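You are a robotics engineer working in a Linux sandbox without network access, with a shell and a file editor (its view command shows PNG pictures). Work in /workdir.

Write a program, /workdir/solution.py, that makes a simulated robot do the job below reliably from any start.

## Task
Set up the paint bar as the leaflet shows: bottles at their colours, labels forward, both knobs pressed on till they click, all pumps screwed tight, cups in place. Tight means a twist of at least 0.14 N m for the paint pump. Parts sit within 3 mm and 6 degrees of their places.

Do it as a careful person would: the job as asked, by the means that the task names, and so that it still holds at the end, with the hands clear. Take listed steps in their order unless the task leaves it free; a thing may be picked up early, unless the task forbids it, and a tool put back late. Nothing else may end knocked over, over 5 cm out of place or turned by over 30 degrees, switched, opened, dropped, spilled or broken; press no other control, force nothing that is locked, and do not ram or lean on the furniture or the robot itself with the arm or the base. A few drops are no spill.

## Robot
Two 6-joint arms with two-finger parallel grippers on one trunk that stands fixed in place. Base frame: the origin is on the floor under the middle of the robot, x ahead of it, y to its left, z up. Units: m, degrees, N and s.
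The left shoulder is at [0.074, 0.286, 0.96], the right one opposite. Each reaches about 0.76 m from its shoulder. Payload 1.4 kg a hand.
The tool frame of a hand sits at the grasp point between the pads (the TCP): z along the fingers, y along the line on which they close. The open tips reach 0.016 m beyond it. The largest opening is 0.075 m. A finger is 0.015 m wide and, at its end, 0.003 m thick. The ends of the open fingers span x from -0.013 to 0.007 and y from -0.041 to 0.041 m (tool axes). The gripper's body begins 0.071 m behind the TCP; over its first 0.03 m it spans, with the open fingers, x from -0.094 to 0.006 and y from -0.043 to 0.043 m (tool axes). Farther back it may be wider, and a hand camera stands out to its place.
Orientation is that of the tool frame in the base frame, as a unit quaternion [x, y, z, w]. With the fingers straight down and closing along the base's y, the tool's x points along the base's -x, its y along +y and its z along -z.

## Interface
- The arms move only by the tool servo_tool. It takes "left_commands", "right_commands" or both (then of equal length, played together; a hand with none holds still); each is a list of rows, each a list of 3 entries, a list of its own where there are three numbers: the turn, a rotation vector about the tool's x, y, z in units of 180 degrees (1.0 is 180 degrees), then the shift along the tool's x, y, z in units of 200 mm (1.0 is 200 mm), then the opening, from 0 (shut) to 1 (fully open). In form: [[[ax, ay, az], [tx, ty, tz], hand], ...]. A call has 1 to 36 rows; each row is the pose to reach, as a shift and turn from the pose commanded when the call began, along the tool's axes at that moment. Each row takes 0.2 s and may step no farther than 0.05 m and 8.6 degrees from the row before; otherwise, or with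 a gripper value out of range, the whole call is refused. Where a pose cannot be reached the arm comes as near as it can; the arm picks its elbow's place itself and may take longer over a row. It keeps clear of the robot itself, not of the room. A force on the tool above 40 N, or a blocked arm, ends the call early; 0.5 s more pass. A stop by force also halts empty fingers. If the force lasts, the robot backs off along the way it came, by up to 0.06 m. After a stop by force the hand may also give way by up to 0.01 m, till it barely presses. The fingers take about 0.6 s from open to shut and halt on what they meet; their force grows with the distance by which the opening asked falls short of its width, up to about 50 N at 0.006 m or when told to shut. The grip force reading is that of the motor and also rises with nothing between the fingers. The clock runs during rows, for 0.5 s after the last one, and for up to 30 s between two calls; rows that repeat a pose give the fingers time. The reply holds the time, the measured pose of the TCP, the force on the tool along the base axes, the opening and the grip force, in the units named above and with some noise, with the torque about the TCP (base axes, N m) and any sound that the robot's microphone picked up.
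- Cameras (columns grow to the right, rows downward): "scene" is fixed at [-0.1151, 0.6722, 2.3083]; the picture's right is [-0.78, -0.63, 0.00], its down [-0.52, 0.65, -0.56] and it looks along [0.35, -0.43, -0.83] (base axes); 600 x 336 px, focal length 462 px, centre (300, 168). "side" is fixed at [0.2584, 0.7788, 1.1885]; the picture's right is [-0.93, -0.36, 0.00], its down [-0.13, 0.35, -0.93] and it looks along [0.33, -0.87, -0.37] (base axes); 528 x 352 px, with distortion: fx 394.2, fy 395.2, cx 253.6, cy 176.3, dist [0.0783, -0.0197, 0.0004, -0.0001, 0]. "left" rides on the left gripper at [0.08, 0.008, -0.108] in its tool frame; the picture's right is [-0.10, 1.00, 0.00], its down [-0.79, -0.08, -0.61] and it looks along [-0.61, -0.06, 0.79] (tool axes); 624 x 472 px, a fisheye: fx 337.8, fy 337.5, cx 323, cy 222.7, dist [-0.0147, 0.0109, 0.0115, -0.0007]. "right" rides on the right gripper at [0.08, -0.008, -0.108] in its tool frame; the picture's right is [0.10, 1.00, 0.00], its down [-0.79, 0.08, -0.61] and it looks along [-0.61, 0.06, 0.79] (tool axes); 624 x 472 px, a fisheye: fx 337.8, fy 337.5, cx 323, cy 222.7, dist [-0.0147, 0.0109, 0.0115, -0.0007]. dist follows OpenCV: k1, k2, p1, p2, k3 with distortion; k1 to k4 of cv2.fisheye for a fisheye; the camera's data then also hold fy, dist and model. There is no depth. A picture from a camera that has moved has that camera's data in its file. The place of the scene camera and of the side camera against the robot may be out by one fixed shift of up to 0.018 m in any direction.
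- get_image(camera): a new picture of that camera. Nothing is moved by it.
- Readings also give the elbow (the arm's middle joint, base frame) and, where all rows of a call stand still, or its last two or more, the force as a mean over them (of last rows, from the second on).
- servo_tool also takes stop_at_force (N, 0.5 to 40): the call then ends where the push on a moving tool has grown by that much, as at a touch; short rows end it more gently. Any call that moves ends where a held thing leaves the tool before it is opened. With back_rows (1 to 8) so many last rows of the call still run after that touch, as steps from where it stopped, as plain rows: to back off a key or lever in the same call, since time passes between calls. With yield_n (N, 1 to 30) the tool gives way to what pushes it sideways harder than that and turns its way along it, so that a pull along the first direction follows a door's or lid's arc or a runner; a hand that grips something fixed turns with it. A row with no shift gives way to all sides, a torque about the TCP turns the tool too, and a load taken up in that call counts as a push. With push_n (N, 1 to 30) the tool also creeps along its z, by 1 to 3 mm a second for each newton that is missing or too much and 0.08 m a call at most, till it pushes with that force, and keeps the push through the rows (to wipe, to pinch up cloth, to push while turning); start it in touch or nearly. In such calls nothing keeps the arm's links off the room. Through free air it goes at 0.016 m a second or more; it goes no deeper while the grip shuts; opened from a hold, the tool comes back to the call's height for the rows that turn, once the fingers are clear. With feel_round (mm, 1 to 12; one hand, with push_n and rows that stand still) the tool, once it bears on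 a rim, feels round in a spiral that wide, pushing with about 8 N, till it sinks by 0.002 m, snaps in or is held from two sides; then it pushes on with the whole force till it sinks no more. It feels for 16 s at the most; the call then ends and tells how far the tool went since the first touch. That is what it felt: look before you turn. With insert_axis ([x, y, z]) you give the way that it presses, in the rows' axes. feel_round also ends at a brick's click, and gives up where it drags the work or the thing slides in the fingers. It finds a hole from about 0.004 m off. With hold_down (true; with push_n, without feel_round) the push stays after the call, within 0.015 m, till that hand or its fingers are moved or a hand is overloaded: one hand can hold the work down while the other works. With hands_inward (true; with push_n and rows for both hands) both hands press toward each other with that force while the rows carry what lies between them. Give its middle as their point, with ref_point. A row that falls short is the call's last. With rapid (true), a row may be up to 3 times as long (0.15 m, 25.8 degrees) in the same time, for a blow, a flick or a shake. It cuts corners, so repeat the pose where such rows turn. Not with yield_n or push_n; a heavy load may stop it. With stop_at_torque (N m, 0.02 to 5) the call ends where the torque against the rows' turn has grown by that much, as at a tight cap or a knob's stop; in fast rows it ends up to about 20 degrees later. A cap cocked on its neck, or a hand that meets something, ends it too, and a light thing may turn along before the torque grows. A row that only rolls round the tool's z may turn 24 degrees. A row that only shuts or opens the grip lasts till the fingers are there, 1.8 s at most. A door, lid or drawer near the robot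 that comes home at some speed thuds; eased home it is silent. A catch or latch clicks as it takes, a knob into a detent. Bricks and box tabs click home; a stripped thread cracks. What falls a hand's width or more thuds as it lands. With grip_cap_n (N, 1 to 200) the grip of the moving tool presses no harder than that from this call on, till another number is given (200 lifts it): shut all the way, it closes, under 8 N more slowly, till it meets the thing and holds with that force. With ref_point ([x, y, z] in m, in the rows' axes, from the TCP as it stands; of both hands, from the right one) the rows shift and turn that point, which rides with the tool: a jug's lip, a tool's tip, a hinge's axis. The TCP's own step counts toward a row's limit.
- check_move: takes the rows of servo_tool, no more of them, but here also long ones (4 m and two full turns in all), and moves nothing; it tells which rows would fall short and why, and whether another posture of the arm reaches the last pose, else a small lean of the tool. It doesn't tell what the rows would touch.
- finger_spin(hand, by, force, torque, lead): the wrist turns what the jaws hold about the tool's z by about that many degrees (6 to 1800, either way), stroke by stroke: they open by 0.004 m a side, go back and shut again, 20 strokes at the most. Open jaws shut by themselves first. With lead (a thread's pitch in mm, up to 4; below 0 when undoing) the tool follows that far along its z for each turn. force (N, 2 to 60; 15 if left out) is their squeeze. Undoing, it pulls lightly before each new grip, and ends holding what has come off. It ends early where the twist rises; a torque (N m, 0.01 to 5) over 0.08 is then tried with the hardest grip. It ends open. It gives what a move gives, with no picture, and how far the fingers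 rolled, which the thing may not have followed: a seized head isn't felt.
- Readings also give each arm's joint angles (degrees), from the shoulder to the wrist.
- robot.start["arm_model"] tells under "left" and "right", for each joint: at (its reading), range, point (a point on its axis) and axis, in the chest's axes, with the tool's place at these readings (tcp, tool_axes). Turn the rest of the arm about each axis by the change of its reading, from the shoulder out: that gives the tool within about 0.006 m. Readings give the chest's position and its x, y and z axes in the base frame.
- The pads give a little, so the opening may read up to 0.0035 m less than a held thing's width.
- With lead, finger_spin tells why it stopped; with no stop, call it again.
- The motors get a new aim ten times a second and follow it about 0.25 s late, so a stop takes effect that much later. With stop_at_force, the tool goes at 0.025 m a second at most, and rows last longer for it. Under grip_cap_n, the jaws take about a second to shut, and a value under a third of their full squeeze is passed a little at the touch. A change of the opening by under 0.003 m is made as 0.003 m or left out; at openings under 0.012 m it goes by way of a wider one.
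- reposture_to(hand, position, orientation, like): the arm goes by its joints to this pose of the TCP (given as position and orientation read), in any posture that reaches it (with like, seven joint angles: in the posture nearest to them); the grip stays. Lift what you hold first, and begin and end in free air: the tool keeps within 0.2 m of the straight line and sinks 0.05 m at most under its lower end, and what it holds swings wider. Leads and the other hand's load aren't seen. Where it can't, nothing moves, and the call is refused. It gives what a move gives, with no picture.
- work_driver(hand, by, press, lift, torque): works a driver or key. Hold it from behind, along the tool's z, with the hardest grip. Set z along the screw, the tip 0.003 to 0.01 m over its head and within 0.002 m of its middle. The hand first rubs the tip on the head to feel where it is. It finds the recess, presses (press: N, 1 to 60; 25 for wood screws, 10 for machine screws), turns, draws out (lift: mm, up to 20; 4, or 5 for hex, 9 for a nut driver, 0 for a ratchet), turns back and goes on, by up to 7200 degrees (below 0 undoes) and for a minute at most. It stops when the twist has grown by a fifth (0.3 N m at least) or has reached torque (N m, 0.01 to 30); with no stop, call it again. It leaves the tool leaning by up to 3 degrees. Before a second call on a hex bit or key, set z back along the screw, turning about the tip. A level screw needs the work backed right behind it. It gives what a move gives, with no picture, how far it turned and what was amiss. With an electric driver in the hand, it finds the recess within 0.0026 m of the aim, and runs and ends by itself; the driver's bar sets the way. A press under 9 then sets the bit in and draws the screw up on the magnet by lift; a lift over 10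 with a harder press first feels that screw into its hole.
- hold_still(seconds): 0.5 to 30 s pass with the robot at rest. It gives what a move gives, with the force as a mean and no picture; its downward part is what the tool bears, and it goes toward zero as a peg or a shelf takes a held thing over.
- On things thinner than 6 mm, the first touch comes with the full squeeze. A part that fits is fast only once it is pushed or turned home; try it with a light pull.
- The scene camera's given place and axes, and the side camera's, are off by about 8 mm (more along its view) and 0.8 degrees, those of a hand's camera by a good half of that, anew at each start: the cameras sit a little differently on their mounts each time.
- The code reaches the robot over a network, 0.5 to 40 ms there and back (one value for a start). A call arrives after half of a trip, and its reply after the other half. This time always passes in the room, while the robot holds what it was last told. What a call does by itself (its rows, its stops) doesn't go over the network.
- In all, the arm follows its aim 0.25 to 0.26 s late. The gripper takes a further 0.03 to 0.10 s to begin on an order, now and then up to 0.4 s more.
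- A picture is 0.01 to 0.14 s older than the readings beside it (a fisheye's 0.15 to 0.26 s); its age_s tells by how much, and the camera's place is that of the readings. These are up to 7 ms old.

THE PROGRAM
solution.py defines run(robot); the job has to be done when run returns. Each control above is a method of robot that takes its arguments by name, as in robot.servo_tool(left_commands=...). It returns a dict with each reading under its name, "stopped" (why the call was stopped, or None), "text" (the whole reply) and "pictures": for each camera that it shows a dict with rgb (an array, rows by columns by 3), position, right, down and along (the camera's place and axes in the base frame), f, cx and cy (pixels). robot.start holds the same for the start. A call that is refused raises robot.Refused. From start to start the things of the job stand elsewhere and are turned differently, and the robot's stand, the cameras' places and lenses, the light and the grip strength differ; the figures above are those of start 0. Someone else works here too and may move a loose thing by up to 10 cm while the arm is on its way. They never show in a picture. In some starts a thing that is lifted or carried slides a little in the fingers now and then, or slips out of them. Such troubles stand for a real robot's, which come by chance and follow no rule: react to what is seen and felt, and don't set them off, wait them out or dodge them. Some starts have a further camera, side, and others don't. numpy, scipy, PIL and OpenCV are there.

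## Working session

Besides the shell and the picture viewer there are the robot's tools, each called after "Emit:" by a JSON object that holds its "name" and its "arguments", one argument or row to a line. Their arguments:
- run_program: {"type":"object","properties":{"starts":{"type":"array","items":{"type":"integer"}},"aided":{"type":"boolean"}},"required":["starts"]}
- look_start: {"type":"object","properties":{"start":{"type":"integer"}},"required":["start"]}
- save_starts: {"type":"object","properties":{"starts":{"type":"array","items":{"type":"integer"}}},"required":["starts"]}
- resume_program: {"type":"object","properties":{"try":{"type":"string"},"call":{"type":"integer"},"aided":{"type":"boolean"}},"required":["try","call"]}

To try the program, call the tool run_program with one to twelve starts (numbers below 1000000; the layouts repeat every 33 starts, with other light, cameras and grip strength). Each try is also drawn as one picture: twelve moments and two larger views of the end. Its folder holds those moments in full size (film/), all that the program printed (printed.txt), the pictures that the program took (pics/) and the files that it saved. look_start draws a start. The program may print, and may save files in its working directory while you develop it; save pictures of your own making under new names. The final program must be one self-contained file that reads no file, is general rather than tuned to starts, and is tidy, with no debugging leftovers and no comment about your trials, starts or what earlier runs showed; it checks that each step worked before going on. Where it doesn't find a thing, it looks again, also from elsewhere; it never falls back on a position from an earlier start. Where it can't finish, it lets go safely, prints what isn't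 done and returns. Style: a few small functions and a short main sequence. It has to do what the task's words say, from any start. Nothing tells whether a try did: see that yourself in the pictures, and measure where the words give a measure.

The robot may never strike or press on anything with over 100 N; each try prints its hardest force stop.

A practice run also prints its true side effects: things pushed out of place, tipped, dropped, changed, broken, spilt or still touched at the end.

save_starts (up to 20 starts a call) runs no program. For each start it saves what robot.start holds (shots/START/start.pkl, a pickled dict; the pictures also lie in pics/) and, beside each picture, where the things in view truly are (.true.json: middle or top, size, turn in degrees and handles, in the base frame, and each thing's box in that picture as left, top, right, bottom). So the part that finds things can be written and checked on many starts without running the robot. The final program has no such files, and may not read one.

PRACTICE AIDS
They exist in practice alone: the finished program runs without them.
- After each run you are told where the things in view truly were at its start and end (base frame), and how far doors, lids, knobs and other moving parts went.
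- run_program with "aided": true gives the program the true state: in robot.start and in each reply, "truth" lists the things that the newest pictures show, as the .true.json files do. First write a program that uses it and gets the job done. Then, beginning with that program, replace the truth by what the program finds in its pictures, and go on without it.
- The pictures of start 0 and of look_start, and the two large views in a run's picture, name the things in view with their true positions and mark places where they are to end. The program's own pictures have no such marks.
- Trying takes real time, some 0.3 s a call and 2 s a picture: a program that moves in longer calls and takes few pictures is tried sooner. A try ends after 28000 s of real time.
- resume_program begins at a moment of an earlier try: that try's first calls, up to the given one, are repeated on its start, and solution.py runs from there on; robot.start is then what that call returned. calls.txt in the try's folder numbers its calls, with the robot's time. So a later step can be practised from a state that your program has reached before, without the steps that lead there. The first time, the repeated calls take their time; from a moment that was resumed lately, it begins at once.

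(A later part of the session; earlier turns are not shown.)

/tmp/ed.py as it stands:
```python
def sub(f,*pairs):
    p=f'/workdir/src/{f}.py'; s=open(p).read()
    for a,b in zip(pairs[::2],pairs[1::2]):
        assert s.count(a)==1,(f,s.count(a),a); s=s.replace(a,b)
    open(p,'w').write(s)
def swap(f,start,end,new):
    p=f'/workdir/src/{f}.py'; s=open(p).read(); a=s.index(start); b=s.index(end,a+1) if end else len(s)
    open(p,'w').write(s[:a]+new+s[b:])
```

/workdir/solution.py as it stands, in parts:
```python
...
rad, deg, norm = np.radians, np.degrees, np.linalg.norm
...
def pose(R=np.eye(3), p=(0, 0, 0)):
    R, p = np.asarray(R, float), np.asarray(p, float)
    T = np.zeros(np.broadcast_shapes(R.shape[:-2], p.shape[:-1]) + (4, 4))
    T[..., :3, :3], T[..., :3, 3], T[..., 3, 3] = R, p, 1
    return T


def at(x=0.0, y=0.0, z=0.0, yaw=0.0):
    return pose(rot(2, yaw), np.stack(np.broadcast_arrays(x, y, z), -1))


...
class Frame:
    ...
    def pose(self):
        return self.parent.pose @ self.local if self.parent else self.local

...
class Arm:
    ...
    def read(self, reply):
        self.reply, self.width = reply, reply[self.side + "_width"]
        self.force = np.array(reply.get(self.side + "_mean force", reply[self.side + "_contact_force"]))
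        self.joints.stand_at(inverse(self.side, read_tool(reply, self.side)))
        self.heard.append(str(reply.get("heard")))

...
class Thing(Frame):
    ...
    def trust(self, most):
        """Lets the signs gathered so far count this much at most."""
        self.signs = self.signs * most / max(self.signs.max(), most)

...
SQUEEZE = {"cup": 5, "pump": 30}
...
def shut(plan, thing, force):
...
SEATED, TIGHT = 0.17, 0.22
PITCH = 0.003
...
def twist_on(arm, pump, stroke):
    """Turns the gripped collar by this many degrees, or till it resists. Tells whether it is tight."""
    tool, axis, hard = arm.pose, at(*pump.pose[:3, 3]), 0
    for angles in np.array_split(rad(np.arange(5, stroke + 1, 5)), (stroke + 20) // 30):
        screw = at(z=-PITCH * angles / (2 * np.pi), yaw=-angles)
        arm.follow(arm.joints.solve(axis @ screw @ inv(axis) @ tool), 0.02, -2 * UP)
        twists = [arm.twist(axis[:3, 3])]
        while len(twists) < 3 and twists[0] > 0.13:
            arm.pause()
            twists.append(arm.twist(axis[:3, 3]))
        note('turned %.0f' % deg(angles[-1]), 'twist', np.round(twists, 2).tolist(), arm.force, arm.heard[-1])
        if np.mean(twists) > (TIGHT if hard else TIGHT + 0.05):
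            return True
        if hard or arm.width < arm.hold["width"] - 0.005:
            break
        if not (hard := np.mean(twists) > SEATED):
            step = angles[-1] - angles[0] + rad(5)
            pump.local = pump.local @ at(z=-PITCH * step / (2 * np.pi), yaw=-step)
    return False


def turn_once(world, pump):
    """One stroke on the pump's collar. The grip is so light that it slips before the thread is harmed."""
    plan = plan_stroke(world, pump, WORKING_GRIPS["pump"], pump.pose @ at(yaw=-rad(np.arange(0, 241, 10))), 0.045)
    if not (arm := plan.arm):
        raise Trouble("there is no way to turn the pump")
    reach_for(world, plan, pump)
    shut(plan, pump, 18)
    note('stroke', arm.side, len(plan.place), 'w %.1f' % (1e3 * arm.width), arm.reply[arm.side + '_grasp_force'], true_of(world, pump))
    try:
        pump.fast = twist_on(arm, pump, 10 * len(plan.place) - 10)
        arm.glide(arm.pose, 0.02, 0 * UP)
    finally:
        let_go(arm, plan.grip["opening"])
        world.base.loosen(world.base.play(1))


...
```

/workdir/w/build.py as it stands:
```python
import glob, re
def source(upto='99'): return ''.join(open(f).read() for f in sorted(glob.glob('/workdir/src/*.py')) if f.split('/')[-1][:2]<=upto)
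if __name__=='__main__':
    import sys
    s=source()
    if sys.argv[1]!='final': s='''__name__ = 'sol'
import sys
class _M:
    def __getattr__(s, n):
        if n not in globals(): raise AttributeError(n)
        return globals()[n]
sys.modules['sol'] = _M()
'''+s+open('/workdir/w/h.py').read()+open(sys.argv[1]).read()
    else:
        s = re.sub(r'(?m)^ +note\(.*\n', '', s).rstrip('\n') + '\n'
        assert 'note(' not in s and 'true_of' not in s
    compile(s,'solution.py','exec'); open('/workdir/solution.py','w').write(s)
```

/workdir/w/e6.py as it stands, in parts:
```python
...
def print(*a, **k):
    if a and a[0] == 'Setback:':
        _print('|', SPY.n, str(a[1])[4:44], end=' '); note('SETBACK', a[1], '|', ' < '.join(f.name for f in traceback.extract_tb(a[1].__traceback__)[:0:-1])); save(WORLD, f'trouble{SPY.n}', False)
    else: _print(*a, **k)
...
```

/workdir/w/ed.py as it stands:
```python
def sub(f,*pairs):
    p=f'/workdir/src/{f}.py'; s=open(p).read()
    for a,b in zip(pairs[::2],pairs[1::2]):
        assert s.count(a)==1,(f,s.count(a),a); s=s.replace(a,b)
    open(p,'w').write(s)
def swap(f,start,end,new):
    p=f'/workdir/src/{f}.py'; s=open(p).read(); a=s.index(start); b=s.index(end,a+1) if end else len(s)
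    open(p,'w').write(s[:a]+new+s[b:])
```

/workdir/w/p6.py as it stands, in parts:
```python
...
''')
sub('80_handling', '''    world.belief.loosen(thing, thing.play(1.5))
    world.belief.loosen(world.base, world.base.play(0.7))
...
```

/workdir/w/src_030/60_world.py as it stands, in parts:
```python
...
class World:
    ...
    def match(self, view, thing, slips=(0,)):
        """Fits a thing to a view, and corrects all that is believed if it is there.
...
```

```bash
cd /workdir; cat src/70_planning.py
```

```text
# ---------------------------------------------------------------- planning

Plan = namedtuple("Plan", "cost arm grip place")
NO_PLAN = Plan(np.inf, None, None, None)
TRAVEL = np.array([3, 3, 2, 1.5, 1, 1])  # How much a turn of each joint counts.


def strain(arm, qs):
    """A cost for coming near the joints' ends, and for leaning far out."""
    room = arm.joints.room(qs)
    return np.where(room > rad(3), 0.12 / np.maximum(room, 0.01) + 2 * np.maximum(qs[..., 1] - rad(48), 0), np.inf)


def tightness(arm, solids, qs, widths):
    """A cost for coming near the solids; the finger tips may come nearest. The narrowest ways are a last resort."""
    centres, radii = arm.balls(qs, widths)
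    allowance = np.minimum(0.002 + 0.11 * norm(centres[..., :1, :] - centres, axis=-1), 0.018)
    allowance[..., len(FINGER_BALLS):2 * len(FINGER_BALLS)] = allowance[..., :len(FINGER_BALLS)]
    share = (clearance(solids, centres, radii) / allowance).min(-1)
    return np.where(share > 0.15, 1 / np.clip(share, 0.15, 2) + 5 * (share < 0.4), np.inf)


def rate(world, arm, thing, places, grips, lift, enough=150):
    """What it costs to take or put the thing at each place with each grip: (places, grips). The lift is a height or a shift.
    The likeliest grips are rated first, till enough good ones are found."""
    tools, solids, lift = places[:, None] @ grips["pose"], world.obstacles(thing, *world.arms), lift if np.ndim(lift) else UP * lift
    widths = np.stack([grips[key] for key in ("opening", "opening", "width", "width")], 1)

    def postures(pairs):
        T = tools[tuple(pairs.T)]
        return arm.joints.solve(np.stack([T, T @ BACK_OFF, shifted(T, lift), shifted(T, lift / 2)], 1))

    outermost = hand_balls(grips["opening"])[:, OUTERMOST]
    lowest = ((outermost[..., :3] * tools[..., None, 2, :3]).sum(-1) - outermost[..., 3]).min(-1) + tools[..., 2, 3]
    pairs = np.argwhere((lowest > TABLE) & (arm.joints.room(arm.joints.solve(tools)) > 0))
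    qs, (strains, rated) = postures(pairs), np.full((2, len(places), len(grips)), np.inf)
    strains[tuple(pairs.T)] = strain(arm, qs).max(-1) + np.where(abs(qs - qs[:, :1]).max((-1, -2)) < 1, 0, np.inf)
    pairs = np.stack(np.broadcast_arrays(np.arange(len(places)), np.argsort(strains + grips["cost"], 1).T), -1).reshape(-1, 2)
    pairs = pairs[np.isfinite(strains[tuple(pairs.T)])]
    for _ in range(20):
        part, pairs = np.split(pairs[(rated < 6).sum(1)[pairs[:, 0]] < max(enough / len(places), 4)], [300])
        if len(part):
            rated[tuple(part.T)] = strains[tuple(part.T)] + tightness(arm, solids, postures(part), widths[part[:, 1]]).max(-1)
    return rated


def pick_lift(thing):
    """The shift by which a thing is first raised: a pump that hangs or leans is drawn out along its tube."""
    if thing.name == "pump" and lean(thing.pose) < 1:
        return 0.125 * thing.pose[:3, 2]
    return UP * (0.01 if thing.name in ("pump", "knob") else 0.03)


def own_costs(world, grips):
    """After a setback chance has a say, so that the same grip is not tried over and over."""
    return grips["cost"] + 0.7 * min(world.setbacks, 3) * world.rng.random(len(grips))


def taking_costs(world, arm, thing, grips):
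    """Grips cost more if they swing the thing down onto the table, or are like those already tried in this step."""
    taken = as_taken(grips)
    swung = thing.pose @ taken["pose"] @ inv(grips["pose"])
    sunk = TABLE - (swung[:, 2, :3] @ thing.shape.skin[::7].T).min(1) - swung[:, 2, 3]
    tried = sum(norm((thing.pose @ grips["pose"] - tool)[:, :3] * (1, 1, 1, 20), axis=(1, 2)) < 0.7 for tool in world.tried)
    return rate(world, arm, thing, thing.pose[None], taken, pick_lift(thing))[0] + own_costs(world, grips) + 150 * sunk.clip(0) + 2.5 * tried


def ways_to_lay(thing, strict):
    """How a thing may be put down. One that lies keeps the same side up.
    A pump lies with its spout aside, but unless this is strict, it may be laid so that it rolls over."""
    roll = np.arctan2(thing.pose[2, 1], -thing.pose[2, 0])
    if thing.name == "pump":
        return lying(0) @ at(yaw=rad([-61, 61, np.sign(roll) * np.clip(abs(deg(roll)), 61, 120)] if strict else np.arange(61, 300, 17)))
    if lean(thing.pose) < 0.5:
        return np.array([group[0] for group in thing.kind.rests])
    rolls = at(yaw=[np.round(roll / rad(90)) * rad(90) if thing.name in COLOURS else roll]) if lean(thing.pose) < 2.5 else turns(4)
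    return np.concatenate([group[0] @ rolls for group in thing.kind.rests + thing.kind.fallen[:1]])


def free_places(world, thing, keep_out=(), strict=True, count=1500, tries=15000):
    """Random poses in which the thing could rest on the table or a tray, well clear of the others."""
    rng, shape, middle, rests = world.rng, thing.shape, world.base.pose[1, 3], ways_to_lay(thing, strict)
    yaws = np.where(rng.random(tries) < 0.25, rng.choice((0, np.pi), tries), rng.uniform(-np.pi, np.pi, tries))
    places = at(world.edge + rng.uniform(0.04, 0.32, tries), middle + rng.uniform(-0.5, 0.5, tries), 0, yaws) @ rng.choice(rests, tries)
    skins = apply(places, shape.skin[::1 + len(shape.skin) // 40])
    floors = world.floor(np.concatenate([skins + (x, y, 0) for x, y in ((0.012, 0.012), (-0.012, -0.012))], 1))
    level = (np.ptp(floors, axis=1) == 0) & (skins[..., 0].min(1) > world.edge + 0.02) & (abs(skins[..., 1] - middle).max(1) < 0.52)
    places = shifted(places[level], np.outer(floors[level, 0] - apply(places[level], shape.skin)[..., 2].min(1), UP))
    solids = world.solids(thing, *world.arms, *world.named("left tray", "right tray"))
    return places[clearance([*solids, *keep_out], apply(places, shape.skin[::1 + len(shape.skin) // 60])).min(1) > 0.018][:count]


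def best_of(costs, count):
    return np.argsort(costs)[:min(count, np.isfinite(costs).sum())]


def assorted(world, costs, count):
    """So many of the cheaper choices, but not all alike."""
    return best_of(costs + np.where(costs > np.sort(costs)[:count // 3].max(), world.rng.uniform(0, 2.5, len(costs)), 0), count)


def plans(world, thing, places, lift, final):
    """The best way to bring the thing to each of the places in one go."""
    found = [Plan(np.inf, None, None, place) for place in places]
    for arm in world.arms:
        grips = GRIPS[thing.name][GRIPS[thing.name]["final"] >= final]
        taking = taking_costs(world, arm, thing, grips)
        if len(some := assorted(world, taking, 150 if final else 45)):
            costs = rate(world, arm, thing, places, grips[some], lift) + taking[some]
            if final:  # A long roll of the wrist makes for a high and roundabout way.
                rolls = arm.joints.solve(np.r_[[thing.pose], places][:, None] @ grips["pose"][some])[..., 5]
                costs += (abs(rolls[1:] - rolls[0]) - rad(80)).clip(0, 1.2)
            found = [Plan(row.min(), arm, grips[some[row.argmin()]], old.place) if row.min() < old.cost else old
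                     for row, old in zip(costs, found)]
    return found


def prospects(world, thing, places, goals, lift, final):
    """What it would cost to bring the thing to a goal from each of the places. A poor place counts by how like a good one it is."""
    onward, grips = np.full(len(places), 20.0), GRIPS[thing.name][GRIPS[thing.name]["final"] >= final]
    for arm in world.arms:
        putting = rate(world, arm, thing, goals, grips, lift, 1500).min(0) + grips["cost"]
        if len(some := assorted(world, putting, 300)) > 2:
            onward = np.minimum(onward, np.sort(rate(world, arm, thing, places, grips[some], 0.03) + putting[some], 1)[:, 2])
    poses = (places[:, :3] * (1, 0, 3, 10)).reshape(len(places), -1)
    return np.minimum(onward, (onward + 6 + cdist(poses, poses)).min(1))


def plan_move(world, thing, seats, lift, fair):
    """The best way to bring the thing to one of its seats or, if that costs more than is fair, to a place from
    which it can get there. Tells also whether it is the former."""
    direct = min(plans(world, thing, seats, lift, True), key=lambda plan: plan.cost)
    if direct.cost < fair:
        return direct, True
    free = free_places(world, thing)
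    steps = sorted(plans(world, thing, free, 0.03, False), key=lambda plan: (not plan.arm, plan.cost > 7))
    steps = steps[:240] + steps[240:][-80:]
    if not any(plan.arm for plan in steps):
        return direct, True
    places, standing = np.array([plan.place for plan in steps]), free[lean(free) < 0.5]
    totals = prospects(world, thing, places, seats[::1 + len(seats) // 12], lift, True)
    if thing.name in TOPPLING and lean(thing.pose) > 0.5 and len(standing):
        totals = np.minimum(totals, 3 + prospects(world, thing, places, standing[:40], 0.03, False))
    totals += [max(plan.cost / 2, 1.5 * plan.cost - 7) for plan in steps]
    return (direct, True) if direct.cost < totals.min() + 1 else (steps[totals.argmin()], False)


def plan_stroke(world, thing, grips, way, lift):
    """The grip with which the thing can be moved farthest along a way from where it is, and that part of the way."""
    best = NO_PLAN
    for arm in world.arms:
        some = grips[assorted(world, rate(world, arm, thing, thing.pose[None], grips, lift)[0] + grips["cost"], 60)]
        shut = some.copy()
        shut["opening"] = some["width"]
        ending, passing = (rate(world, arm, thing, way, each, 0.01, np.inf) for each in (some, shut))
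        passing[1:][abs(np.diff(arm.joints.solve(way[:, None] @ some["pose"]), axis=0)).max(-1) > 0.4] = np.inf
        fits = np.logical_and.accumulate(passing < 4) & (ending < 4)
        costs = np.where(fits, np.arange(len(way))[::-1, None] + own_costs(world, some) + ending + ending[0], np.inf)[1:]
        if costs.size and costs.min() < best.cost:
            last, grip = np.unravel_index(costs.argmin(), costs.shape)
            best = Plan(costs.min(), arm, some[grip], way[:last + 2])
    return best


class Router:
    """Finds a way for an arm between two postures, by straight legs between a few stops; with a load, in the given grip."""

    def __init__(self, world, arm, ends, load, grip):
        self.arm, self.rng, self.solids = arm, world.rng, world.obstacles(arm, load)
        self.ends, self.edge, self.load, self.grip, self.margin = np.array(ends), world.edge, load, grip, 0.02
        self.level = load and load.name not in ("knob", "pump") and lean(self.carried(self.ends)).max() < 0.5
        self.end_centres, radii = self.balls(self.ends)
        self.end_room = clearance(self.solids, self.end_centres, radii)

    def carried(self, qs):
        return self.arm.joints.place(qs) @ inv(self.grip["pose"])

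    def upright(self, qs):
        """The nearest joint readings at which the load does not lean."""
        axis = self.carried(qs)[..., :3, 2]
        turn = unit(np.cross(axis, UP)) * np.arccos(np.clip(axis[..., 2:], -1, 1))
        return self.arm.joints.solve(nudged(self.arm.joints.place(qs), np.concatenate([turn, 0 * turn], -1)))

    def balls(self, qs):
        if not self.load:
            return self.arm.balls(qs)
        (centres, radii), skin = self.arm.balls(qs, self.grip["width"]), self.load.shape.skin[::1 + len(self.load.shape.skin) // 90]
        return np.concatenate([centres, apply(self.carried(qs), skin)], 1), np.r_[radii, 0 * skin[:, 0]]

    def free(self, qs):
        """Whether the postures keep a margin, which may shrink towards what the two ends have."""
        centres, radii = self.balls(qs)
        near_ends = np.minimum(0.7 * self.end_room, self.end_room - 0.002) + 7 * self.margin * norm(centres[:, None] - self.end_centres, axis=-1)
        fits = (clearance(self.solids, centres, radii) > np.minimum(near_ends.min(1), self.margin)).all(1)
        return fits & (self.arm.joints.room(qs) > min(rad(1), self.arm.joints.room(self.ends).min() - 0.01))

    def passable(self, path):
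        return len(path) > 1 and abs(np.diff(path, axis=0)).max() < 0.25 and self.free(path[::4]).all() and self.free(path).all()

    def leg(self, a, b):
        path = np.linspace(a, b, int(abs(b - a) @ (30, 30, 22, 14, 10, 8)) + 3)
        if self.level:
            level, shares = self.upright(path), np.linspace(0, 1, len(path))[:, None]
            path = level + (1 - shares) * (a - level[0]) + shares * (b - level[-1])
        return path[1:] if self.passable(path) else None

    def stops(self, count):
        """The two ends, postures raised and drawn back from them, such postures at random in between, and the arm's last stops."""
        def raised(qs, up, back):
            tools = self.arm.joints.place(qs)
            inward = unit((shoulder(self.arm.side) - tools[:, :3, 3]) * (1, 1, 0))
            return shifted(tools, UP * up + inward * back)

        near = [raised(self.ends, up, back) for up in (0.04, 0.08, 0.13) for back in (0, up / 2)]
        near += [self.arm.joints.place(self.ends) @ at(z=-back) for back in (0.04, 0.09)]
        near += [shifted(raised(self.ends, 0.015, 0), aside) for aside in self.rng.normal(size=(count // 12, 3)) * (0.06, 0.06, 0)]
        shares, scatter, up, back = self.rng.uniform((-0.3, 0.02, -0.05, -0.05), (1.3, 0.6, 0.28, 0.15), (count, 1, 4)).transpose(2, 0, 1)
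        drawn = self.ends[0] + shares.clip(0, 1) * (self.ends[1] - self.ends[0]) + self.rng.normal(size=(count, 6)) * scatter ** 2
        qs = np.r_[self.arm.joints.solve(np.concatenate([*near, raised(drawn, up.clip(0), back.clip(0))])), self.arm.stops]
        qs = self.upright(qs) if self.level else qs
        return np.r_[self.ends, qs[self.free(qs)]]

    def low_stops(self, count):
        """Postures that hold the load just over the higher end, near the straight way and turned part of the way."""
        first, last = self.carried(self.ends)
        along, turned, up = self.rng.random((3, count))
        middle = self.carried(self.ends.mean(0))
        turn = wrap(heading(middle) - heading(first)) + wrap(heading(last) - heading(middle))
        spots = first[:2, 3] + np.outer(along, (last - first)[:2, 3]) + self.rng.normal(size=(count, 2)) * 0.05
        poses = at(*spots.T, max(first[2, 3], last[2, 3]) + 0.05 * up, heading(first) + turn * turned)
        qs = self.arm.joints.solve(poses @ self.grip["pose"])
        return qs[self.free(qs)]

    def risks(self, qs):
        """A load is best carried low, and over the table."""
        if not self.load:
            return np.zeros(len(qs))
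        x, _, z = np.moveaxis(apply(self.carried(qs), self.load.shape.centre), -1, 0)
        lowest = apply(self.carried(self.ends), self.load.shape.centre)[:, 2].min() - 0.01
        return 10 * (z - lowest).clip(0) + 40 * (self.edge + 0.04 - x).clip(0) + 3 * (self.edge + 0.16 - x).clip(0)

    def ease(self, legs):
        """Bends the legs, bit by bit, to lessen the risks."""
        path = np.concatenate([self.ends[:1], *legs])
        shares = np.linspace(0, 1, len(path))

        def costs(paths):
            steps = np.diff(paths, axis=-2)
            pinched = (rad(8) - self.arm.joints.room(paths)).clip(0)
            return (self.risks(paths) + 8 * pinched).mean(-1) + 0.01 * len(path) * ((steps * TRAVEL) ** 2).sum((-1, -2))

        for _ in range(70):
            first, last = np.sort(self.rng.uniform(-0.25, 1.25, 2)).clip(0, 1)
            bump = np.sin(np.pi * ((shares - first) / (last - first + 1e-9)).clip(0, 1))[:, None] ** 2
            steps = self.rng.normal(size=(12, 1, 6)) * (0, 0, 0.6, 0.04, 0.03, 0.04) * (last - first) * self.rng.random((12, 1, 1))
            trials = self.arm.joints.solve(np.array([nudged(self.carried(path), bump * step) for step in steps]) @ self.grip["pose"])
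            gains = costs(trials) - costs(path)
            for trial in trials[best_of(np.where(gains < 0, gains, np.inf), 3)]:
                if self.passable(trial[bump[:, 0] > 1e-6]):
                    path = trial
                    break
        return np.split(path[1:], np.cumsum([len(leg) for leg in legs[:-1]], dtype=int))

    def link(self, stops, power, tries):
        """The cheapest chain of free legs through the stops. The higher the power, the shorter the legs that are tried first."""
        lengths, legs = cdist(*[stops * TRAVEL] * 2) ** power * (1 + np.add.outer(*[self.risks(stops)] * 2)) + 0.6, {}
        for _ in range(tries):
            before, way = dijkstra(lengths, indices=1, return_predecessors=True)[1], [0]
            while before[way[-1]] >= 0:
                way.append(before[way[-1]])
            pairs = list(zip(way, way[1:]))
            for pair in pairs:
                if pair not in legs:
                    legs[pair] = self.leg(*stops[list(pair)])
                if legs[pair] is None:
                    lengths[pair] = np.inf
                    lengths[[k for k in pair if k > 1]] *= 1.04
                    lengths = np.maximum(lengths, lengths.T)
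                    break
            else:
                self.arm.stops = np.r_[stops[way[1:-1]], self.arm.stops][:12]
                return [legs[pair] for pair in pairs]

    def route(self):
        """The legs of a way, if there is one. The margin is narrowed only as far as need be."""
        if self.level and (legs := self.link(np.r_[self.stops(36), self.low_stops(900)[:70]], 1.4, 250)):
            return legs
        for count, self.margin, power in ((30, 0.022, 1.1), (120, 0.018, 1.4), (180, 0.011, 2), (360, 0.006, 2)):
            stops = self.stops(max(count, 120) if self.load else count)
            if legs := self.link(stops, power, 4 * max(count, len(stops))):
                return legs


def leaves_room(world, arm, qs, other_qs):
    """Whether the postures keep clear of the room and of the other arm in its postures, truly and as the robot reads them."""
    other = world.other(arm)
    truly = [(Balls(*other.balls(q)), np.eye(4)) for q in other_qs] + world.obstacles(*world.arms)
    read = [(Balls(*arm_balls(other.side, q, other.width)), np.eye(4)) for q in other_qs]
    return np.minimum(clearance(truly, *arm.balls(qs)), clearance(read, *arm_balls(arm.side, qs, arm.width))).min(1) > 0.026


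def viewpoints(world, arm, points, solids, liking, other_qs):
    """Joint readings from which the arm's camera sees the points well, the best first.
    liking(sights, distances) gives a cost for the directions and lengths of the lines of sight."""
    azimuth, tilt, roll, distance = grid(rad(np.arange(0, 360, 20)), rad([0, 20, 40, 60]), rad(np.arange(-90, 91, 45)), (0.17, 0.22, 0.28, 0.36))
    tools = tool_pose(np.zeros(3), azimuth, tilt, roll)
    sights = tools[:, :3, :3] @ unit(np.array([-0.25, 0, 1]))
    eyes = points.mean(0) - distance[:, None] * sights
    qs = arm.joints.solve(shifted(tools, eyes - apply(tools, arm.camera.local[:3, 3])))
    costs = 0.3 * strain(arm, qs) + 3 * arm.joints.overreach(qs) + liking(sights, distance) + 0.05 * norm(qs - arm.joints.q, axis=1)
    some = best_of(costs, 400)
    some = some[leaves_room(world, arm, qs[some], [world.other(arm).joints.q, *other_qs])][:40]
    hidden = np.array([1 - unhidden(eyes[k], points, solids).mean() for k in some])
    return qs[some[np.argsort(costs[some] + 4 * hidden)]]
```

```bash
cd /workdir; cat src/60_world.py src/75_looking.py src/25_kinds.py src/68_seats.py
```

```text
# ---------------------------------------------------------------- the world as the robot knows it

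class Thing(Frame):
    def __init__(self, belief, name, T, cov):
        super().__init__(belief, None, T, cov)
        self.name, self.kind, self.shape = name, KINDS[name], KINDS[name].shape
        self.signs, self.missed, self.lost = np.zeros(len(SIGNS[name][0]) if name in SIGNS else 1), False, False
        self.fast = False

    @property
    def middle(self):
        return apply(self.pose, self.shape.centre)

    @property
    def in_doubt(self):
        """Whether it may have left its seat: it is small, not made fast, and was missed there."""
        return self.name in ("knob", "pump", "cup") and not self.fast and self.missed

    def play(self, slip):
        """The doubt that comes of a slip by so many millimetres: any way in a hand, else on its floor."""
        half, axes = self.shape.half, np.kron(np.eye(2), self.pose[:3, :3])
        if isinstance(self.parent, Joints) or self.name in ("knob", "pump") or self.name in PARTS and lean(self.pose) > 0.5:
            return axes @ spread(slip * np.minimum(0.04 / np.sqrt(half @ half - half ** 2), 1), slip) @ axes.T
        return spread(slip * min(0.04 / norm(half), 1) * np.array([0.1, 0.1, 1]), slip * np.array([1, 1, 0.1]))

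    def proved_by(self, found):
        """Less proof is asked of a thing that is felt between the fingers."""
        proof = self.kind.proof * (0.8 if isinstance(self.parent, Joints) else 1)
        return found.count and found.support > proof + 0.5 / np.sqrt(found.count)

    def read_signs(self, view, others):
        """Gathers signs of which way round it lies."""
        if self.name in SIGNS:
            ways, signs = SIGNS[self.name]
            self.signs = self.signs + signs(view, self.pose @ ways, others)

    @property
    def doubtful_faces(self):
        """While it is not clear which way round it lies: the sides from which that can be seen."""
        if self.name not in SIGNS:
            return np.zeros((0, 3))
        likely = SIGNS[self.name][0][self.signs > self.signs.max() - 0.5]
        return (self.pose @ likely)[:, :3, :3] @ FACES[self.name] if np.ptp(likely, axis=0).max() > 0.9 else np.zeros((0, 3))

    def trust(self, most):
        """Lets the signs gathered so far count this much at most."""
        self.signs = self.signs * most / max(self.signs.max(), most)

    def orient(self):
        """Takes the likeliest way round."""
        if best := np.argmax(self.signs):
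            self.local, self.signs = self.local @ SIGNS[self.name][0][best], np.roll(self.signs, -best)


class World:
    def __init__(self, robot):
        self.belief, self.known, self.edge, self.rng = Belief(), [], 0.2, np.random.default_rng(0)
        self.base, self.surveys, self.setbacks, self.leads, self.tried = None, 0, 0, [], []
        self.arms = [Arm(robot, self.belief, side) for side in SIDES]
        for arm in self.arms:
            self.gauge_fingers(arm.snap(robot.start["pictures"][arm.side]))

    @property
    def things(self):
        """The things whose places are known."""
        return [each for each in self.known if not each.lost and not (each.parent and each.parent is self.base and self.base.lost)]

    def riders(self, name):
        """The shapes that go along with a thing of this kind, and their poses on it."""
        return [(each.shape, each.local) for each in self.known if name == "base" and each.parent and each.parent is self.base]

    def named(self, *names):
        return [thing for thing in self.things if thing.name in names]

    def other(self, arm):
        return self.arms[arm is self.arms[0]]

    def solids(self, *without):
        """Shapes and poses of the things and arms."""
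        return [(each.shape, each.pose) for each in self.things if each not in without] + [
            (Balls(*arm.balls()), np.eye(4)) for arm in self.arms if arm not in without]

    def obstacles(self, *without):
        """While a tall thing may stand anywhere, the table counts as being as high as that."""
        top = TABLE if len(self.named("base", *COLOURS)) == 5 else 0.9
        return self.solids(*without) + [(TRUNK, np.eye(4)), (TABLE_TOP, at(self.edge, 0, top))]

    def floor(self, points):
        """The height of the tray or table under the points."""
        trays = [(abs(apply(inv(tray.pose), points)[..., :2]) < TRAY.half[:2]).all(-1) for tray in self.named("left tray", "right tray")]
        return np.where(np.any(trays, 0), TRAY_TOP, TABLE)

    def snap(self, arm):
        view = arm.snap()
        view.screens = self.solids(arm, *self.things)
        return view

    def gauge_fingers(self, view):
        """Learns from a view where the fingers are against the camera."""
        arm = view.arm
        view.camera, free, view.free = arm.camera.pose, view.free, np.ones_like(view.free)
        slope = arm.joints.slope(arm.pose[:3, 3]) - arm.camera.slope(arm.pose[:3, 3])
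        doubt = self.belief.doubt(slope) + spread(0.05, 0.2)
        self.belief.absorb(slope, doubt, fit(view, Fingers(arm.width), arm.pose, doubt))
        view.free = free

    def match(self, view, thing, slips=(0,)):
        """Fits a thing to a view, and corrects all that is believed if it is there.
        With slips, it is tried whether it fits better for having moved by about so many millimetres."""
        eye = view.arm.camera
        view.camera = eye.pose
        slope = thing.slope(thing.pose[:3, 3]) - eye.slope(thing.pose[:3, 3])
        depth = np.r_[0, 0, 0, thing.middle - eye.pose[:3, 3]] * 0.00025 / np.median(thing.shape.half)
        doubt = self.belief.doubt(slope) + spread(0.04, 0.15) + np.outer(depth, depth)
        others = view.screens + self.solids(thing, *self.arms)
        fits = [fit(view, thing.shape, thing.pose, doubt + thing.play(slip), others) for slip in slips]
        best = np.argmax([each.support - (0.04 + 0.2 / np.sqrt(each.count + 1) + 2 / (each.count + 1)) * rank for rank, each in enumerate(fits)])
        if thing.proved_by(fits[best]):
            thing.loosen(thing.play(slips[best]))
            self.belief.absorb(slope, doubt + thing.play(slips[best]), fits[best])
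            view.camera = eye.pose
            thing.read_signs(view, others)
        return fits[best]

    def ground(self, thing):
        """Takes it that a thing which seems to sink into the floor, or to float just over it, rests on it."""
        for _ in range(2):
            points = apply(thing.pose, thing.shape.skin)
            heights = points[:, 2] - self.floor(points)
            if heights.min() < 0.002:
                slope, weights = thing.slope(points[heights.argmin()]), np.eye(6)[5] / 0.0005 ** 2
                self.belief.absorb(slope, self.belief.doubt(slope), Fit(None, np.diag(weights), -weights * heights.min(), 1, 1))

    def look(self, arm, *things):
        """Takes a picture and fits these things to it, then the other parts near by. Gives those that it proves."""
        view, near = self.snap(arm), arm.camera.pose[:3, 3]
        others = [each for each in self.named(*PARTS) if each not in things and norm(each.middle - near) < (0.3 if each.parent else 0.4)]
        proved = []
        for thing in (*things, *others):
            found = self.match(view, thing, (0,) if thing not in things else (0, 2) if thing.parent is self.base else (0, 3, 10))
            if thing.proved_by(found):
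                proved.append(thing)
            if found.count > 25:
                thing.missed = found.support < 0.6 * thing.kind.proof
        return proved

    def recall(self, views, things=()):
        """Goes through earlier views again, with what has been learnt since. Gives the fits."""
        fits = []
        for view in views:
            joints = view.arm.joints
            now = joints.q, joints.lag
            joints.stand_at(view.q, view.lag)
            fits += [self.match(view, thing, (0, 3)) for thing in things]
            view.camera, eye = view.arm.camera.pose, view.arm.camera.pose[:3, 3]
            view.doubt = self.belief.doubt(view.arm.camera.slope(eye) - sum(base.slope(eye) for base in self.named("base")))
            joints.stand_at(*now)
        return fits

    def best_views(self, views, shape, T, others, count):
        """The views that show most of a shape, nearness counted in."""
        points = apply(T, shape.skin[::1 + len(shape.skin) // 24])
        worths = [view.sees(points, view.screens + others).mean() / norm(view.camera[:3, 3] - points.mean(0)) ** 2 for view in views]
        return [views[k] for k in np.argsort(worths)[:-count - 1:-1] if worths[k] > 1]

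    def weigh(self, views, name, T):
        """Refines a hunch in the views that show it best. Gives the evidence for it, its pose and doubt."""
        kind, others, evidence = KINDS[name], self.solids(*self.arms), 0.0
        shift, turn, tilt = 6 + 60 * norm(kind.shape.half), 3 + 0.2 / norm(kind.shape.half), slant(name, T)
        if name in COLOURS and not perched(name, T):
            T = shifted(T, UP * (self.floor(T[:3, 3]) - apply(T, kind.shape.skin)[:, 2].min()))
        trial = Thing(Belief(), name, T, spread((tilt, tilt, turn), (shift, shift, min(4, 2 * tilt + 0.2))))
        for rank, view in enumerate(self.best_views(views, kind.shape, T, others, 4)):
            lever = np.eye(6)
            lever[3:, :3] = np.cross(np.eye(3), T[:3, 3] - view.camera[:3, 3]).T
            doubt = trial.belief.cov + lever @ view.doubt @ lever.T + spread(0.1, 0.5)
            riders = [(shape, trial.pose @ local) for shape, local in self.riders(name)]
            found = fit(view, kind.shape, trial.pose, doubt, view.screens + others + riders)
            if trial.proved_by(found):
                trial.belief.absorb(np.eye(6), doubt, found)
            evidence += (found.support - kind.proof) * np.sqrt(found.count)
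            if rank and evidence < 0:
                break
        return evidence, trial.pose, trial.belief.cov

    def lost(self, name):
        return [each for each in self.known if each.name == name and each.lost]

    def guesses(self, views, name, spots, count):
        """Poses to try for a missing thing. One that was lost may still be there, or have fallen over or onto something."""
        kind, lost = KINDS[name], self.lost(name)
        groups = [(rests, spots) for rests in kind.rests + kind.fallen * bool(lost)]
        if lost and name in PARTS:
            near = spots[cdist(spots, [each.middle[:2] for each in lost]).min(1) < 0.16]
            groups += [(shifted(rests, UP * height), near) for rests, _ in groups for height in PERCHES]
        return [each.pose for each in lost] + [T for group in groups for T in hunches(views, name, *group, count, self.riders(name))]

    def verdicts(self, views, name, guesses):
        """The guesses weighed, the best first, but for those that run into known things."""
        shape = KINDS[name].shape
        weighed = [self.weigh(views, name, T) for T in guesses if self.vacant(shape, T, 0.008)]
        return sorted((each for each in weighed if self.vacant(shape, each[1], 0.004)), key=lambda each: -each[0])

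    def search(self, views, name, area):
        """Adds the things of a kind that the views show within the area (x0, x1, y0, y1) and that are not known yet.
        If one is still missing, the best guesses and some blind spots are kept as leads."""
        kind, known = KINDS[name], -1
        while known < (known := len(self.named(name))) < kind.number:
            spots = np.stack(grid(np.arange(*area[:2], 0.005), np.arange(*area[2:], 0.005)), 1)
            for twin in self.named(name):
                spots = spots[norm(spots - twin.pose[:2, 3], axis=1) > 0.022]
            for view in views if self.surveys else ():
                view.explain([(LIP if "tray" in each.name else each.shape, each.pose) for each in self.things if each is not self.base])
            verdicts = self.verdicts(views, name, self.guesses(views, name, spots, 3 + 2 * (kind.number - known)))
            if self.lost(name) and name in TOPPLING:
                end_for_end = pose(rot(0, np.pi), UP * kind.shape.solids[0].z1)
                verdicts += self.verdicts(views, name, [T @ end_for_end for _, T, _ in verdicts[:3]])
                verdicts.sort(key=lambda each: -each[0])
            for evidence, T, cov in verdicts:
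                if len(self.named(name)) < kind.number and evidence > max(1.5, 0.7 * verdicts[0][0]) and self.vacant(kind.shape, T, 0.004):
                    self.adopt(views, name, T, 4 * cov)
            if known == len(self.named(name)) and name in PARTS:
                self.leads += [apply(T, kind.shape.skin) for _, T, _ in verdicts[:2]] + self.blind_spots(views, name, 2)

    def blind_spots(self, views, name, count):
        """Patches that the views show poorly, near where a thing of this kind was lost or is laid out."""
        lost, others = self.lost(name), self.solids(*self.arms)
        home = lost[0].middle if lost else (0.55, self.base.pose[1, 3] + np.mean(KINDS[name].sides))
        points = np.c_[self.rng.normal((np.clip(home[0], 0.35, 0.65), home[1]), 0.1, (120, 2)), np.full(120, TRAY_TOP + 0.012)]
        points = points[(points[:, 0] > self.edge) & (points[:, 0] < 0.76) & (clearance(others, points) > 0.003)]
        worths = sum(view.sees(points, view.screens + others) / norm(view.camera[:3, 3] - points, axis=1) ** 4 for view in views)
        worst = distinct(pose(p=points), -worths, count, 0.15, 1)
        return [points[norm(points - points[k], axis=1) < 0.05] for k in worst]

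    def adopt(self, views, name, T, cov):
        """Believes in a new thing, or in a lost one at its new place."""
        if not self.lost(name):
            self.known.append(Thing(self.belief, name, T, cov))
            self.known[-1].lost = True
        thing = min(self.lost(name), key=lambda each: norm(each.pose[:3, 3] - T[:3, 3]))
        thing.put(None, T, cov)
        thing.signs, thing.missed, thing.lost = 0 * thing.signs, False, False
        self.base = self.base or thing
        self.recall(self.best_views(views, thing.shape, T, self.solids(thing, *self.arms), 7), [thing])
        thing.orient()
        if name in PARTS:
            self.ground(thing)
        thing.lost = not self.vacant(thing.shape, thing.pose, 0.006, thing)

    def verify(self, views, thing):
        """Gives a thing up for lost if views that should show it do not."""
        fits = self.recall(self.best_views(views, thing.shape, thing.pose, self.solids(thing, *self.arms), 4), [thing])
        thing.missed = False
        thing.lost = sum(each.count for each in fits) > 40 and sum((each.support - 0.8 * thing.kind.proof) * each.count for each in fits) < 0

    def vacant(self, shape, T, depth, itself=None):
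        """Whether a shape would stand free of the known things, but for this depth."""
        cores = apply(T, np.array([np.r_[s.middle, (s.z0 + s.z1) / 2] for s in shape.solids]))
        points = np.r_[apply(T, shape.skin), cores]
        return all(thing.shape.distance(apply(inv(thing.pose), points)).min() > -depth
                   for thing in self.things if "tray" not in thing.name and thing.name != "rack" and itself not in (thing, thing.parent or thing))

    def find_all(self, views):
        """Checks what is known against a survey's views, and seeks what is missing.
        The base comes first, for it tells where the cameras truly were."""
        self.leads = []
        for view in views:
            view.table = np.median(view.arm.tables, 0)
        self.recall(views)
        central = sorted(views, key=lambda view: norm(view.pixels(np.array([0.5, 0.0, TABLE])) - (320, 100)))
        for thing in self.named("base"):
            self.verify(views, thing)
        for view in central:
            self.search([view], "base", (0.25, 0.8, -0.4, 0.5))
        if not self.named("base"):
            raise Trouble("the base is not to be seen")
        self.recall(central, [self.base])
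        self.recall(views)
        for thing in self.named(*PARTS, "rack"):
            if not thing.parent or thing.parent is self.base and thing.in_doubt:
                self.verify(views, thing)
        if not self.surveys:
            xs = np.arange(0.1, 0.5, 0.004)
            shares = agreement(views, np.stack(grid(xs, np.linspace(-0.5, 0.5, 60), [TABLE]), 1), PAINT["table"]).reshape(len(xs), -1).mean(1)
            self.edge = xs[np.argmax(shares > shares.max() / 2)]
        for name, kind in KINDS.items():
            if len(self.named(name)) < kind.number:
                self.recall(views)
                sides = (-0.7, 0.7) if self.surveys and name in PARTS else kind.sides
                self.search(views, name, (self.edge, 0.85, *self.base.pose[1, 3] + np.array(sides)))
        for rack in self.lost("rack"):  # Its last place is still best kept clear of.
            rack.lost = False
        self.surveys += 1


# ---------------------------------------------------------------- getting about and looking

# Postures from which the hands' cameras survey the table: azimuth, reach, height, tilt, roll. The last is for rest.
SURVEY = ((10, 0.27, 1.03, 14, -10), (-20, 0.27, 1.03, 14, 10), (-50, 0.27, 1.03, 14, -35), (-50, 0.4, 1.04, 25, -10),
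          (-20, 0.4, 1.04, 25, -35), (10, 0.4, 1.04, 25, 25), (40, 0.4, 1.04, 25, 55), (40, 0.27, 1.03, 14, 20))


def posture(arm, azimuth, reach, height, tilt, roll):
    azimuth, roll = SIDES[arm.side] * rad([azimuth, roll])
    p = shoulder(arm.side) * (1, 1, 0) + (reach * np.cos(azimuth), reach * np.sin(azimuth), height)
    return inverse(arm.side, tool_pose(p, azimuth, rad(tilt), roll))


def travel(world, arm, goal):
    if abs(goal - arm.joints.q).max() < 0.02:
        return
    router = Router(world, arm, (arm.joints.q, goal), arm.load, arm.load and arm.as_held())
    if not (legs := router.route()):
        raise NoWay(f"the {arm.side} arm finds no free way")
    for leg in router.ease(legs) if router.level and router.margin > 0.015 else legs:
        arm.follow(leg, 0.025 if router.level else 0.04)


def park(world, *arms):
    for arm in arms:
        if not arm.load:
            travel(world, arm, posture(arm, *SURVEY[-1]))


def set_fingers(world, arm, opening):
    """Opens or shuts the empty fingers, away from anything that they might touch."""
    if abs(opening - arm.opening) > 0.001:
        widths = np.linspace(arm.width, opening, 5)
        if clearance(world.obstacles(arm), *arm.balls(np.tile(arm.joints.q, (5, 1)), widths)).min() < 0.01:
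            park(world, arm)
        arm.grip(opening)


def tour(world, arm):
    """Views of the table from the survey's postures, each time somewhat others."""
    set_fingers(world, arm, WIDEST)
    views = []
    for stop in SURVEY:
        varied = posture(arm, *stop + world.rng.uniform((-12, -0.02, -0.04, 0, -25), (12, 0.08, 0, 9, 25)))
        usual = not world.base or arm.joints.room(varied) < 0.05 or clearance(world.obstacles(arm), *arm.balls(varied)).min() < 0.02
        if go_to_any(world, arm, [posture(arm, *stop)] if usual else [varied, posture(arm, *stop)]):
            views.append(world.snap(arm))
    park(world, arm)
    return views


def survey(world):
    """Looks the table over and finds the things that are not known. Where one is missing, it looks at the likeliest places from close by."""
    free = [arm for arm in world.arms if not arm.load]
    park(world, *free)
    views = [view for arm in world.arms for view in (tour(world, arm) if arm in free else [world.snap(arm)])]
    world.find_all(views)
    for _ in range(3):
        if not world.leads:
            return
        for points in world.leads[:6]:
            arm = free[-1] if points[0, 1] < 0 else free[0]
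            side = unit(world.rng.normal(size=3) * 0.3 - UP)
            go_to_see(world, arm, points, world.solids(*world.arms), lambda sights, distances: 6 * distances - 2 * sights @ side)
            views.append(world.snap(arm))
            park(world, arm)
        world.find_all(views)


def go_to_any(world, arm, qs):
    """Goes to the first of the postures that it finds a way to. Tells whether it did."""
    for q in qs:
        try:
            travel(world, arm, q)
            return True
        except NoWay:
            continue
    return False


def go_to_see(world, arm, points, solids, liking, other_qs=()):
    go_to_any(world, arm, viewpoints(world, arm, points, solids, liking, other_qs)[:3])


def examine(world, thing):
    """Looks at a thing from close by, from further sides while it is not clear which way round it lies."""
    arm = world.arms[int(thing.middle[1] < 0)]
    park(world, world.other(arm))
    earlier = np.zeros((1, 3))
    for _ in range(4):
        faces = thing.doubtful_faces

        def liking(sights, distances):
            return 6 * distances + np.maximum(sights @ earlier.T - 0.6, 0).max(1) * 5 + (3 * (sights @ faces.T).min(1) if len(faces) else 0)

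        go_to_see(world, arm, apply(thing.pose, thing.shape.skin), world.solids(thing, *world.arms), liking)
        proved = thing in world.look(arm, thing)
        thing.orient()
        earlier = np.r_[earlier, [unit(thing.middle - arm.camera.pose[:3, 3])]]
        if proved and not len(thing.doubtful_faces):
            return


def watch(world, arm, points, tools, earlier):
    """Brings the other arm's camera to where it sees these points across the first one's line of sight and
    across the earlier ones, and leaves the first arm room for these poses."""
    watcher, eyes = world.other(arm), np.array([arm.camera.pose[:3, 3], *earlier])
    taken = unit((points.mean(0) - eyes) * (1, 1, 0.3))

    def liking(sights, distances):
        return 5 * distances + abs(sights @ taken.T) @ np.r_[0.8, np.full(len(earlier), 2)] + 3 * abs(sights[:, 2] + 0.7)

    set_fingers(world, watcher, WIDEST)
    go_to_see(world, watcher, points, world.solids(watcher, arm.load, world.base), liking, arm.joints.solve(tools))
    return watcher.camera.pose[:3, 3]


def turns(count, span=360):
    return at(yaw=rad(span) * np.arange(count) / count)


def lying(z, lean=90):
    return pose(rot(1, rad(lean)), (0, 0, z))


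# A kind of thing: how many there are, groups of poses in which it may rest (but for x and y), a point that
# shows a telling paint, how many places to try, the edge support that proves it, how far it may lean
# (degrees), how far to the left of the base it is laid out, its weight (N), and how it may lie after a fall.
Kind = namedtuple("Kind", "shape number rests key seeds proof lean sides weight fallen", defaults=[0.0, []])
TABLE, TRAY_TOP = 0.74, 0.746
STANDING = at(z=0.743)
TOPPLING = (*COLOURS, "cup")
PERCHES = (0.012, 0.024, 0.038, 0.12, 0.14)
LEFT, RIGHT, MIDDLE = (0.0, 0.62), (-0.62, -0.08), (-0.25, 0.25)
KINDS = {
    "base": Kind(BASE, 1, [turns(72) @ at(z=TABLE)], ((33, -59, 24), "red"), 250, 0.4, 0.05, MIDDLE, 6.0),
    "left tray": Kind(TRAY, 1, [turns(1) @ at(z=TABLE)], ((0, 0, 6), "tray"), 2000, 0.2, 0.05, (0.15, 0.5)),
    "right tray": Kind(TRAY, 1, [turns(1) @ at(z=TABLE)], ((0, 0, 6), "tray"), 2000, 0.2, 0.05, (-0.5, -0.15)),
    "rack": Kind(RACK, 1, [turns(36, 180) @ at(z=TRAY_TOP)], ((0, 0, 105), "wood"), 1200, 0.33, 0.2, RIGHT),
    **{colour: Kind(BOTTLES[colour], 1, [turns(6, 90) @ STANDING], ((0, 0, 80), colour), 1500 if colour == "white" else 200, 0.3, 0.5, LEFT,
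                    2.7, [turns(24) @ lying(TABLE + 0.026 * np.sin(rad(lean)), lean) for lean in (90, 65, 45, 25)]) for colour in COLOURS[::-1]},
    "plate": Kind(PLATE, 1, [turns(36, 180) @ at(z=0.753)], ((0, 0, 8), "wood"), 1500, 0.35, 1, RIGHT, 0.5, [turns(36, 180) @ STANDING]),
    "rail": Kind(RAIL, 1, [turns(36, 180) @ STANDING], ((0, 0, 16), "slate"), 900, 0.35, 1.5, (-0.15, 0.6), 1.0),
    "leaflet": Kind(LEAFLET, 1, [turns(1) @ lying(TABLE, -65)], ((10, 0, 0), "white"), 2000, 0.2, 4, MIDDLE),
    "cup": Kind(CUP, 4, [turns(1) @ STANDING], ((0, 0, 20), "cup"), 3000, 0.4, 3, LEFT,
                0.0, [turns(12) @ lying(0.758, 82), turns(1) @ lying(0.775, 180)]),
    "knob": Kind(KNOB, 2, [turns(9, 180) @ lying(0.754), turns(1) @ at(z=0.76)], ((0, 0, 0), "teal"), 150, 0.5, 2, RIGHT),
    "pump": Kind(PUMP, 4, [turns(36) @ lying(0.76), turns(1) @ at(z=0.86), turns(6) @ lying(0.856, 15)], ((0, 0, 0), "black"), 500, 0.33, 5, RIGHT,
                 0.25, [turns(24) @ lying(z, lean) for z, lean in ((0.76, 110), (0.77, 135), (0.78, 70), (0.81, 50), (0.83, 30))]),
}


# Where each thing belongs on the base: its poses there, the mouths that it passes on its way in, the highest first,
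# and how far over its place it may be let go. A square thing is hooked in by a corner, and drawn aside with a force (N).
# A mouth tells how far over its place the thing is there, the point that enters first (from the thing's origin, in the
# base's axes), and the play.
Seat = namedtuple("Seat", "name poses mouths proud draw", defaults=[0.0042, 0.0])
Mouth = namedtuple("Mouth", "rim foot play", defaults=[0.0015])
STATION_XS, POST_XS, BACK_Y, FRONT_Y = (np.array(mm) / 1e3 for mm in (STATIONS, POSTS, BACK_ROW, FRONT_ROW))
SEATS = (
    *[Seat(colour, at([x], BACK_Y, 0.008), [Mouth(0.016, (0.024, -0.024, 0))], 0.0053, 1.0) for colour, x in zip(COLOURS, STATION_XS)],
    Seat("plate", at(0, BACK_Y, 0.1175) @ turns(2), [Mouth(0.0335, (0, 0, 0))], 0.011),
    *[Seat("knob", at(x, BACK_Y, 0.1415) @ turns(36), [Mouth(0.024, (0, 0, -0.0145))], 0.008) for x in POST_XS],
    *[Seat("pump", at(x, BACK_Y, 0.1447) @ turns(36), [Mouth(0.107, (0, 0, -0.1075), 0.004), Mouth(0.0085, (0, 0, -0.009))]) for x in STATION_XS],
    Seat("rail", at(0, FRONT_Y, 0.018) @ turns(2), [Mouth(0.006, (0.13, -0.023, 0))], draw=2.5),
    *[Seat("cup", at(x, FRONT_Y, 0.023) @ turns(12), [Mouth(0.011, (0, 0, 0))], 0.009) for x in STATION_XS[::-1]],
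)
PARTS = {seat.name for seat in SEATS}
```

```bash
cd /workdir/w; cat > t114.py <<'EOF'
import glob,re,sys,numpy as np
allm=[];ramp={}
for f in sorted(glob.glob(f'/workdir/runs/{sys.argv[1]}_start*/log.txt')):
    tot=last=0; cur=[]; ms=[]
    for l in open(f,errors='ignore'):
        if m:=re.match(r'#  stroke (\w)\w+ (\d+) w ([\d.]+) ([\d.]+)',l):
            tot+=last; last=0
            if len(cur)>2: ms.append(np.mean(cur))
            cur=[]
        if m:=re.match(r'#  turned (\d+) twist \[(.*?)\]',l):
            last=int(m[1]); t=[float(x) for x in m[2].split(',')]
            if tot+last<660: cur.append(t[0])
            ramp.setdefault((tot+last)//10*10,[]).append(np.mean(t))
        if l.startswith('#  [pump'): tot=last=0
    print(f.split('/')[3],len(ms),'mean %.3f min %.3f max %.3f'%(np.mean(ms),min(ms),max(ms)) if ms else '')
for k in sorted(ramp):
    if 600<=k<=790: print(k,len(ramp[k]),np.round(np.percentile(ramp[k],[0,25,50,75,100]),2))
EOF
python t114.py 030
```

```text
030_start110 16 mean 0.033 min 0.020 max 0.046
030_start111 14 mean 0.034 min 0.020 max 0.051
030_start112 14 mean 0.034 min 0.018 max 0.045
030_start113 14 mean 0.034 min 0.023 max 0.048
030_start114 15 mean 0.040 min 0.021 max 0.064
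030_start115 14 mean 0.041 min 0.027 max 0.060
030_start116 16 mean 0.040 min 0.023 max 0.050
030_start117 17 mean 0.038 min 0.029 max 0.054
030_start118 16 mean 0.036 min 0.020 max 0.050
030_start119 18 mean 0.038 min 0.017 max 0.058
600 11 [0.   0.02 0.05 0.06 0.1 ]
610 14 [0.   0.02 0.04 0.05 0.06]
620 15 [0.   0.03 0.03 0.04 0.05]
630 12 [0.01 0.02 0.04 0.04 0.06]
640 15 [0.   0.03 0.04 0.06 0.07]
650 14 [-0.02  0.03  0.04  0.05  0.05]
660 13 [-0.01  0.03  0.04  0.07  0.09]
670 15 [0.   0.02 0.04 0.06 0.09]
680 13 [0.   0.02 0.04 0.05 0.06]
690 17 [0.02 0.03 0.05 0.07 0.08]
700 11 [0.02 0.04 0.07 0.09 0.14]
710 12 [0.1  0.16 0.17 0.18 0.2 ]
720 17 [0.1  0.21 0.21 0.23 0.25]
730 15 [0.11 0.21 0.27 0.31 0.36]
740 9 [0.07 0.09 0.17 0.2  0.37]
750 15 [0.1  0.2  0.24 0.31 0.46]
760 9 [0.13 0.16 0.21 0.28 0.31]
770 6 [0.17 0.28 0.3  0.58 0.69]
780 8 [0.12 0.14 0.17 0.17 0.48]
790 4 [0.05 0.1  0.16 0.21 0.27]
```

```bash
cd /workdir/w; cat > p1.py <<'EOF'
from ed import *
sub('80_handling', '''        if hard or arm.width < arm.hold["width"] - 0.005:
            break
        if not (hard := np.mean(twists) > SEATED):
            step = angles[-1] - angles[0] + rad(5)
            pump.local = pump.local @ at(z=-PITCH * step / (2 * np.pi), yaw=-step)
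    return False
''', '''        if hard or arm.width < arm.hold["width"] - 0.005:
            pump.trust(0.3)  # The fingers have slipped, so the spout may point elsewhere than thought.
            break
        hard, step = np.mean(twists) > SEATED, angles[-1] - angles[0] + rad(5)
        pump.local = pump.local @ at(z=-PITCH * step / (2 * np.pi), yaw=-step)
    return False
''',
'tool, axis, hard = arm.pose, at(*pump.pose[:3, 3]), 0', 'tool, axis, hard = arm.pose, at(*pump.pose[:3, 3]), False',
'shut(plan, pump, 18)', 'shut(plan, pump, SQUEEZE["pump"])')
EOF
python p1.py; cd ..; python w/build.py w/e3.py; python -c "import ast;ast.parse(open('solution.py').read())"; cat w/e3.py | head -80
```

```text
_take = take
def take(world, plan, thing, *h):
    note('take', thing.name, plan.arm.side, 'cost %.1f tilt %.0f w %.0f' % (plan.cost, deg(np.arccos(-(thing.pose @ plan.grip['pose'])[2, 2])), 1e3 * plan.grip['width']), 'signs', thing.signs[:4]); _take(world, plan, thing, *h); note('width %.1f' % (1e3 * plan.arm.width), true_of(world, thing))
_print = print
def print(*a, **k):
    if a and a[0] == 'Setback:':
        _print('|', SPY.n, str(a[1])[4:44], end=' '); note('SETBACK', a[1], '|', ' < '.join(f.name for f in traceback.extract_tb(a[1].__traceback__)[:0:-1])); save(WORLD, f'trouble{SPY.n}', False)
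    else: _print(*a, **k)
_survey = survey
def survey(world):
    _survey(world); m = [(n, k.number - len(world.named(n))) for n, k in KINDS.items() if len(world.named(n)) < k.number]; note('missing', m)
    if m: print('missing', m, end=' ')
def run(robot):
    global WORLD
    WORLD = world = begin(robot); ok = True
    if not world.things:
        ok = persist(world, survey); save(world, 'survey')
    for k, seat in enumerate(SEATS):
        if is_done(world, seat): continue
        if not ok or not (ok := persist(world, install, seat)): break
        note('done', true_of(world, occupant(world, seat))); save(world, f'{seat.name}{k}')
    persist(world, free_hands); save(world, 'end')
    print('\nundone', [seat.name for seat in SEATS if not is_done(world, seat)], 'cpu %.0f' % time.process_time())
```

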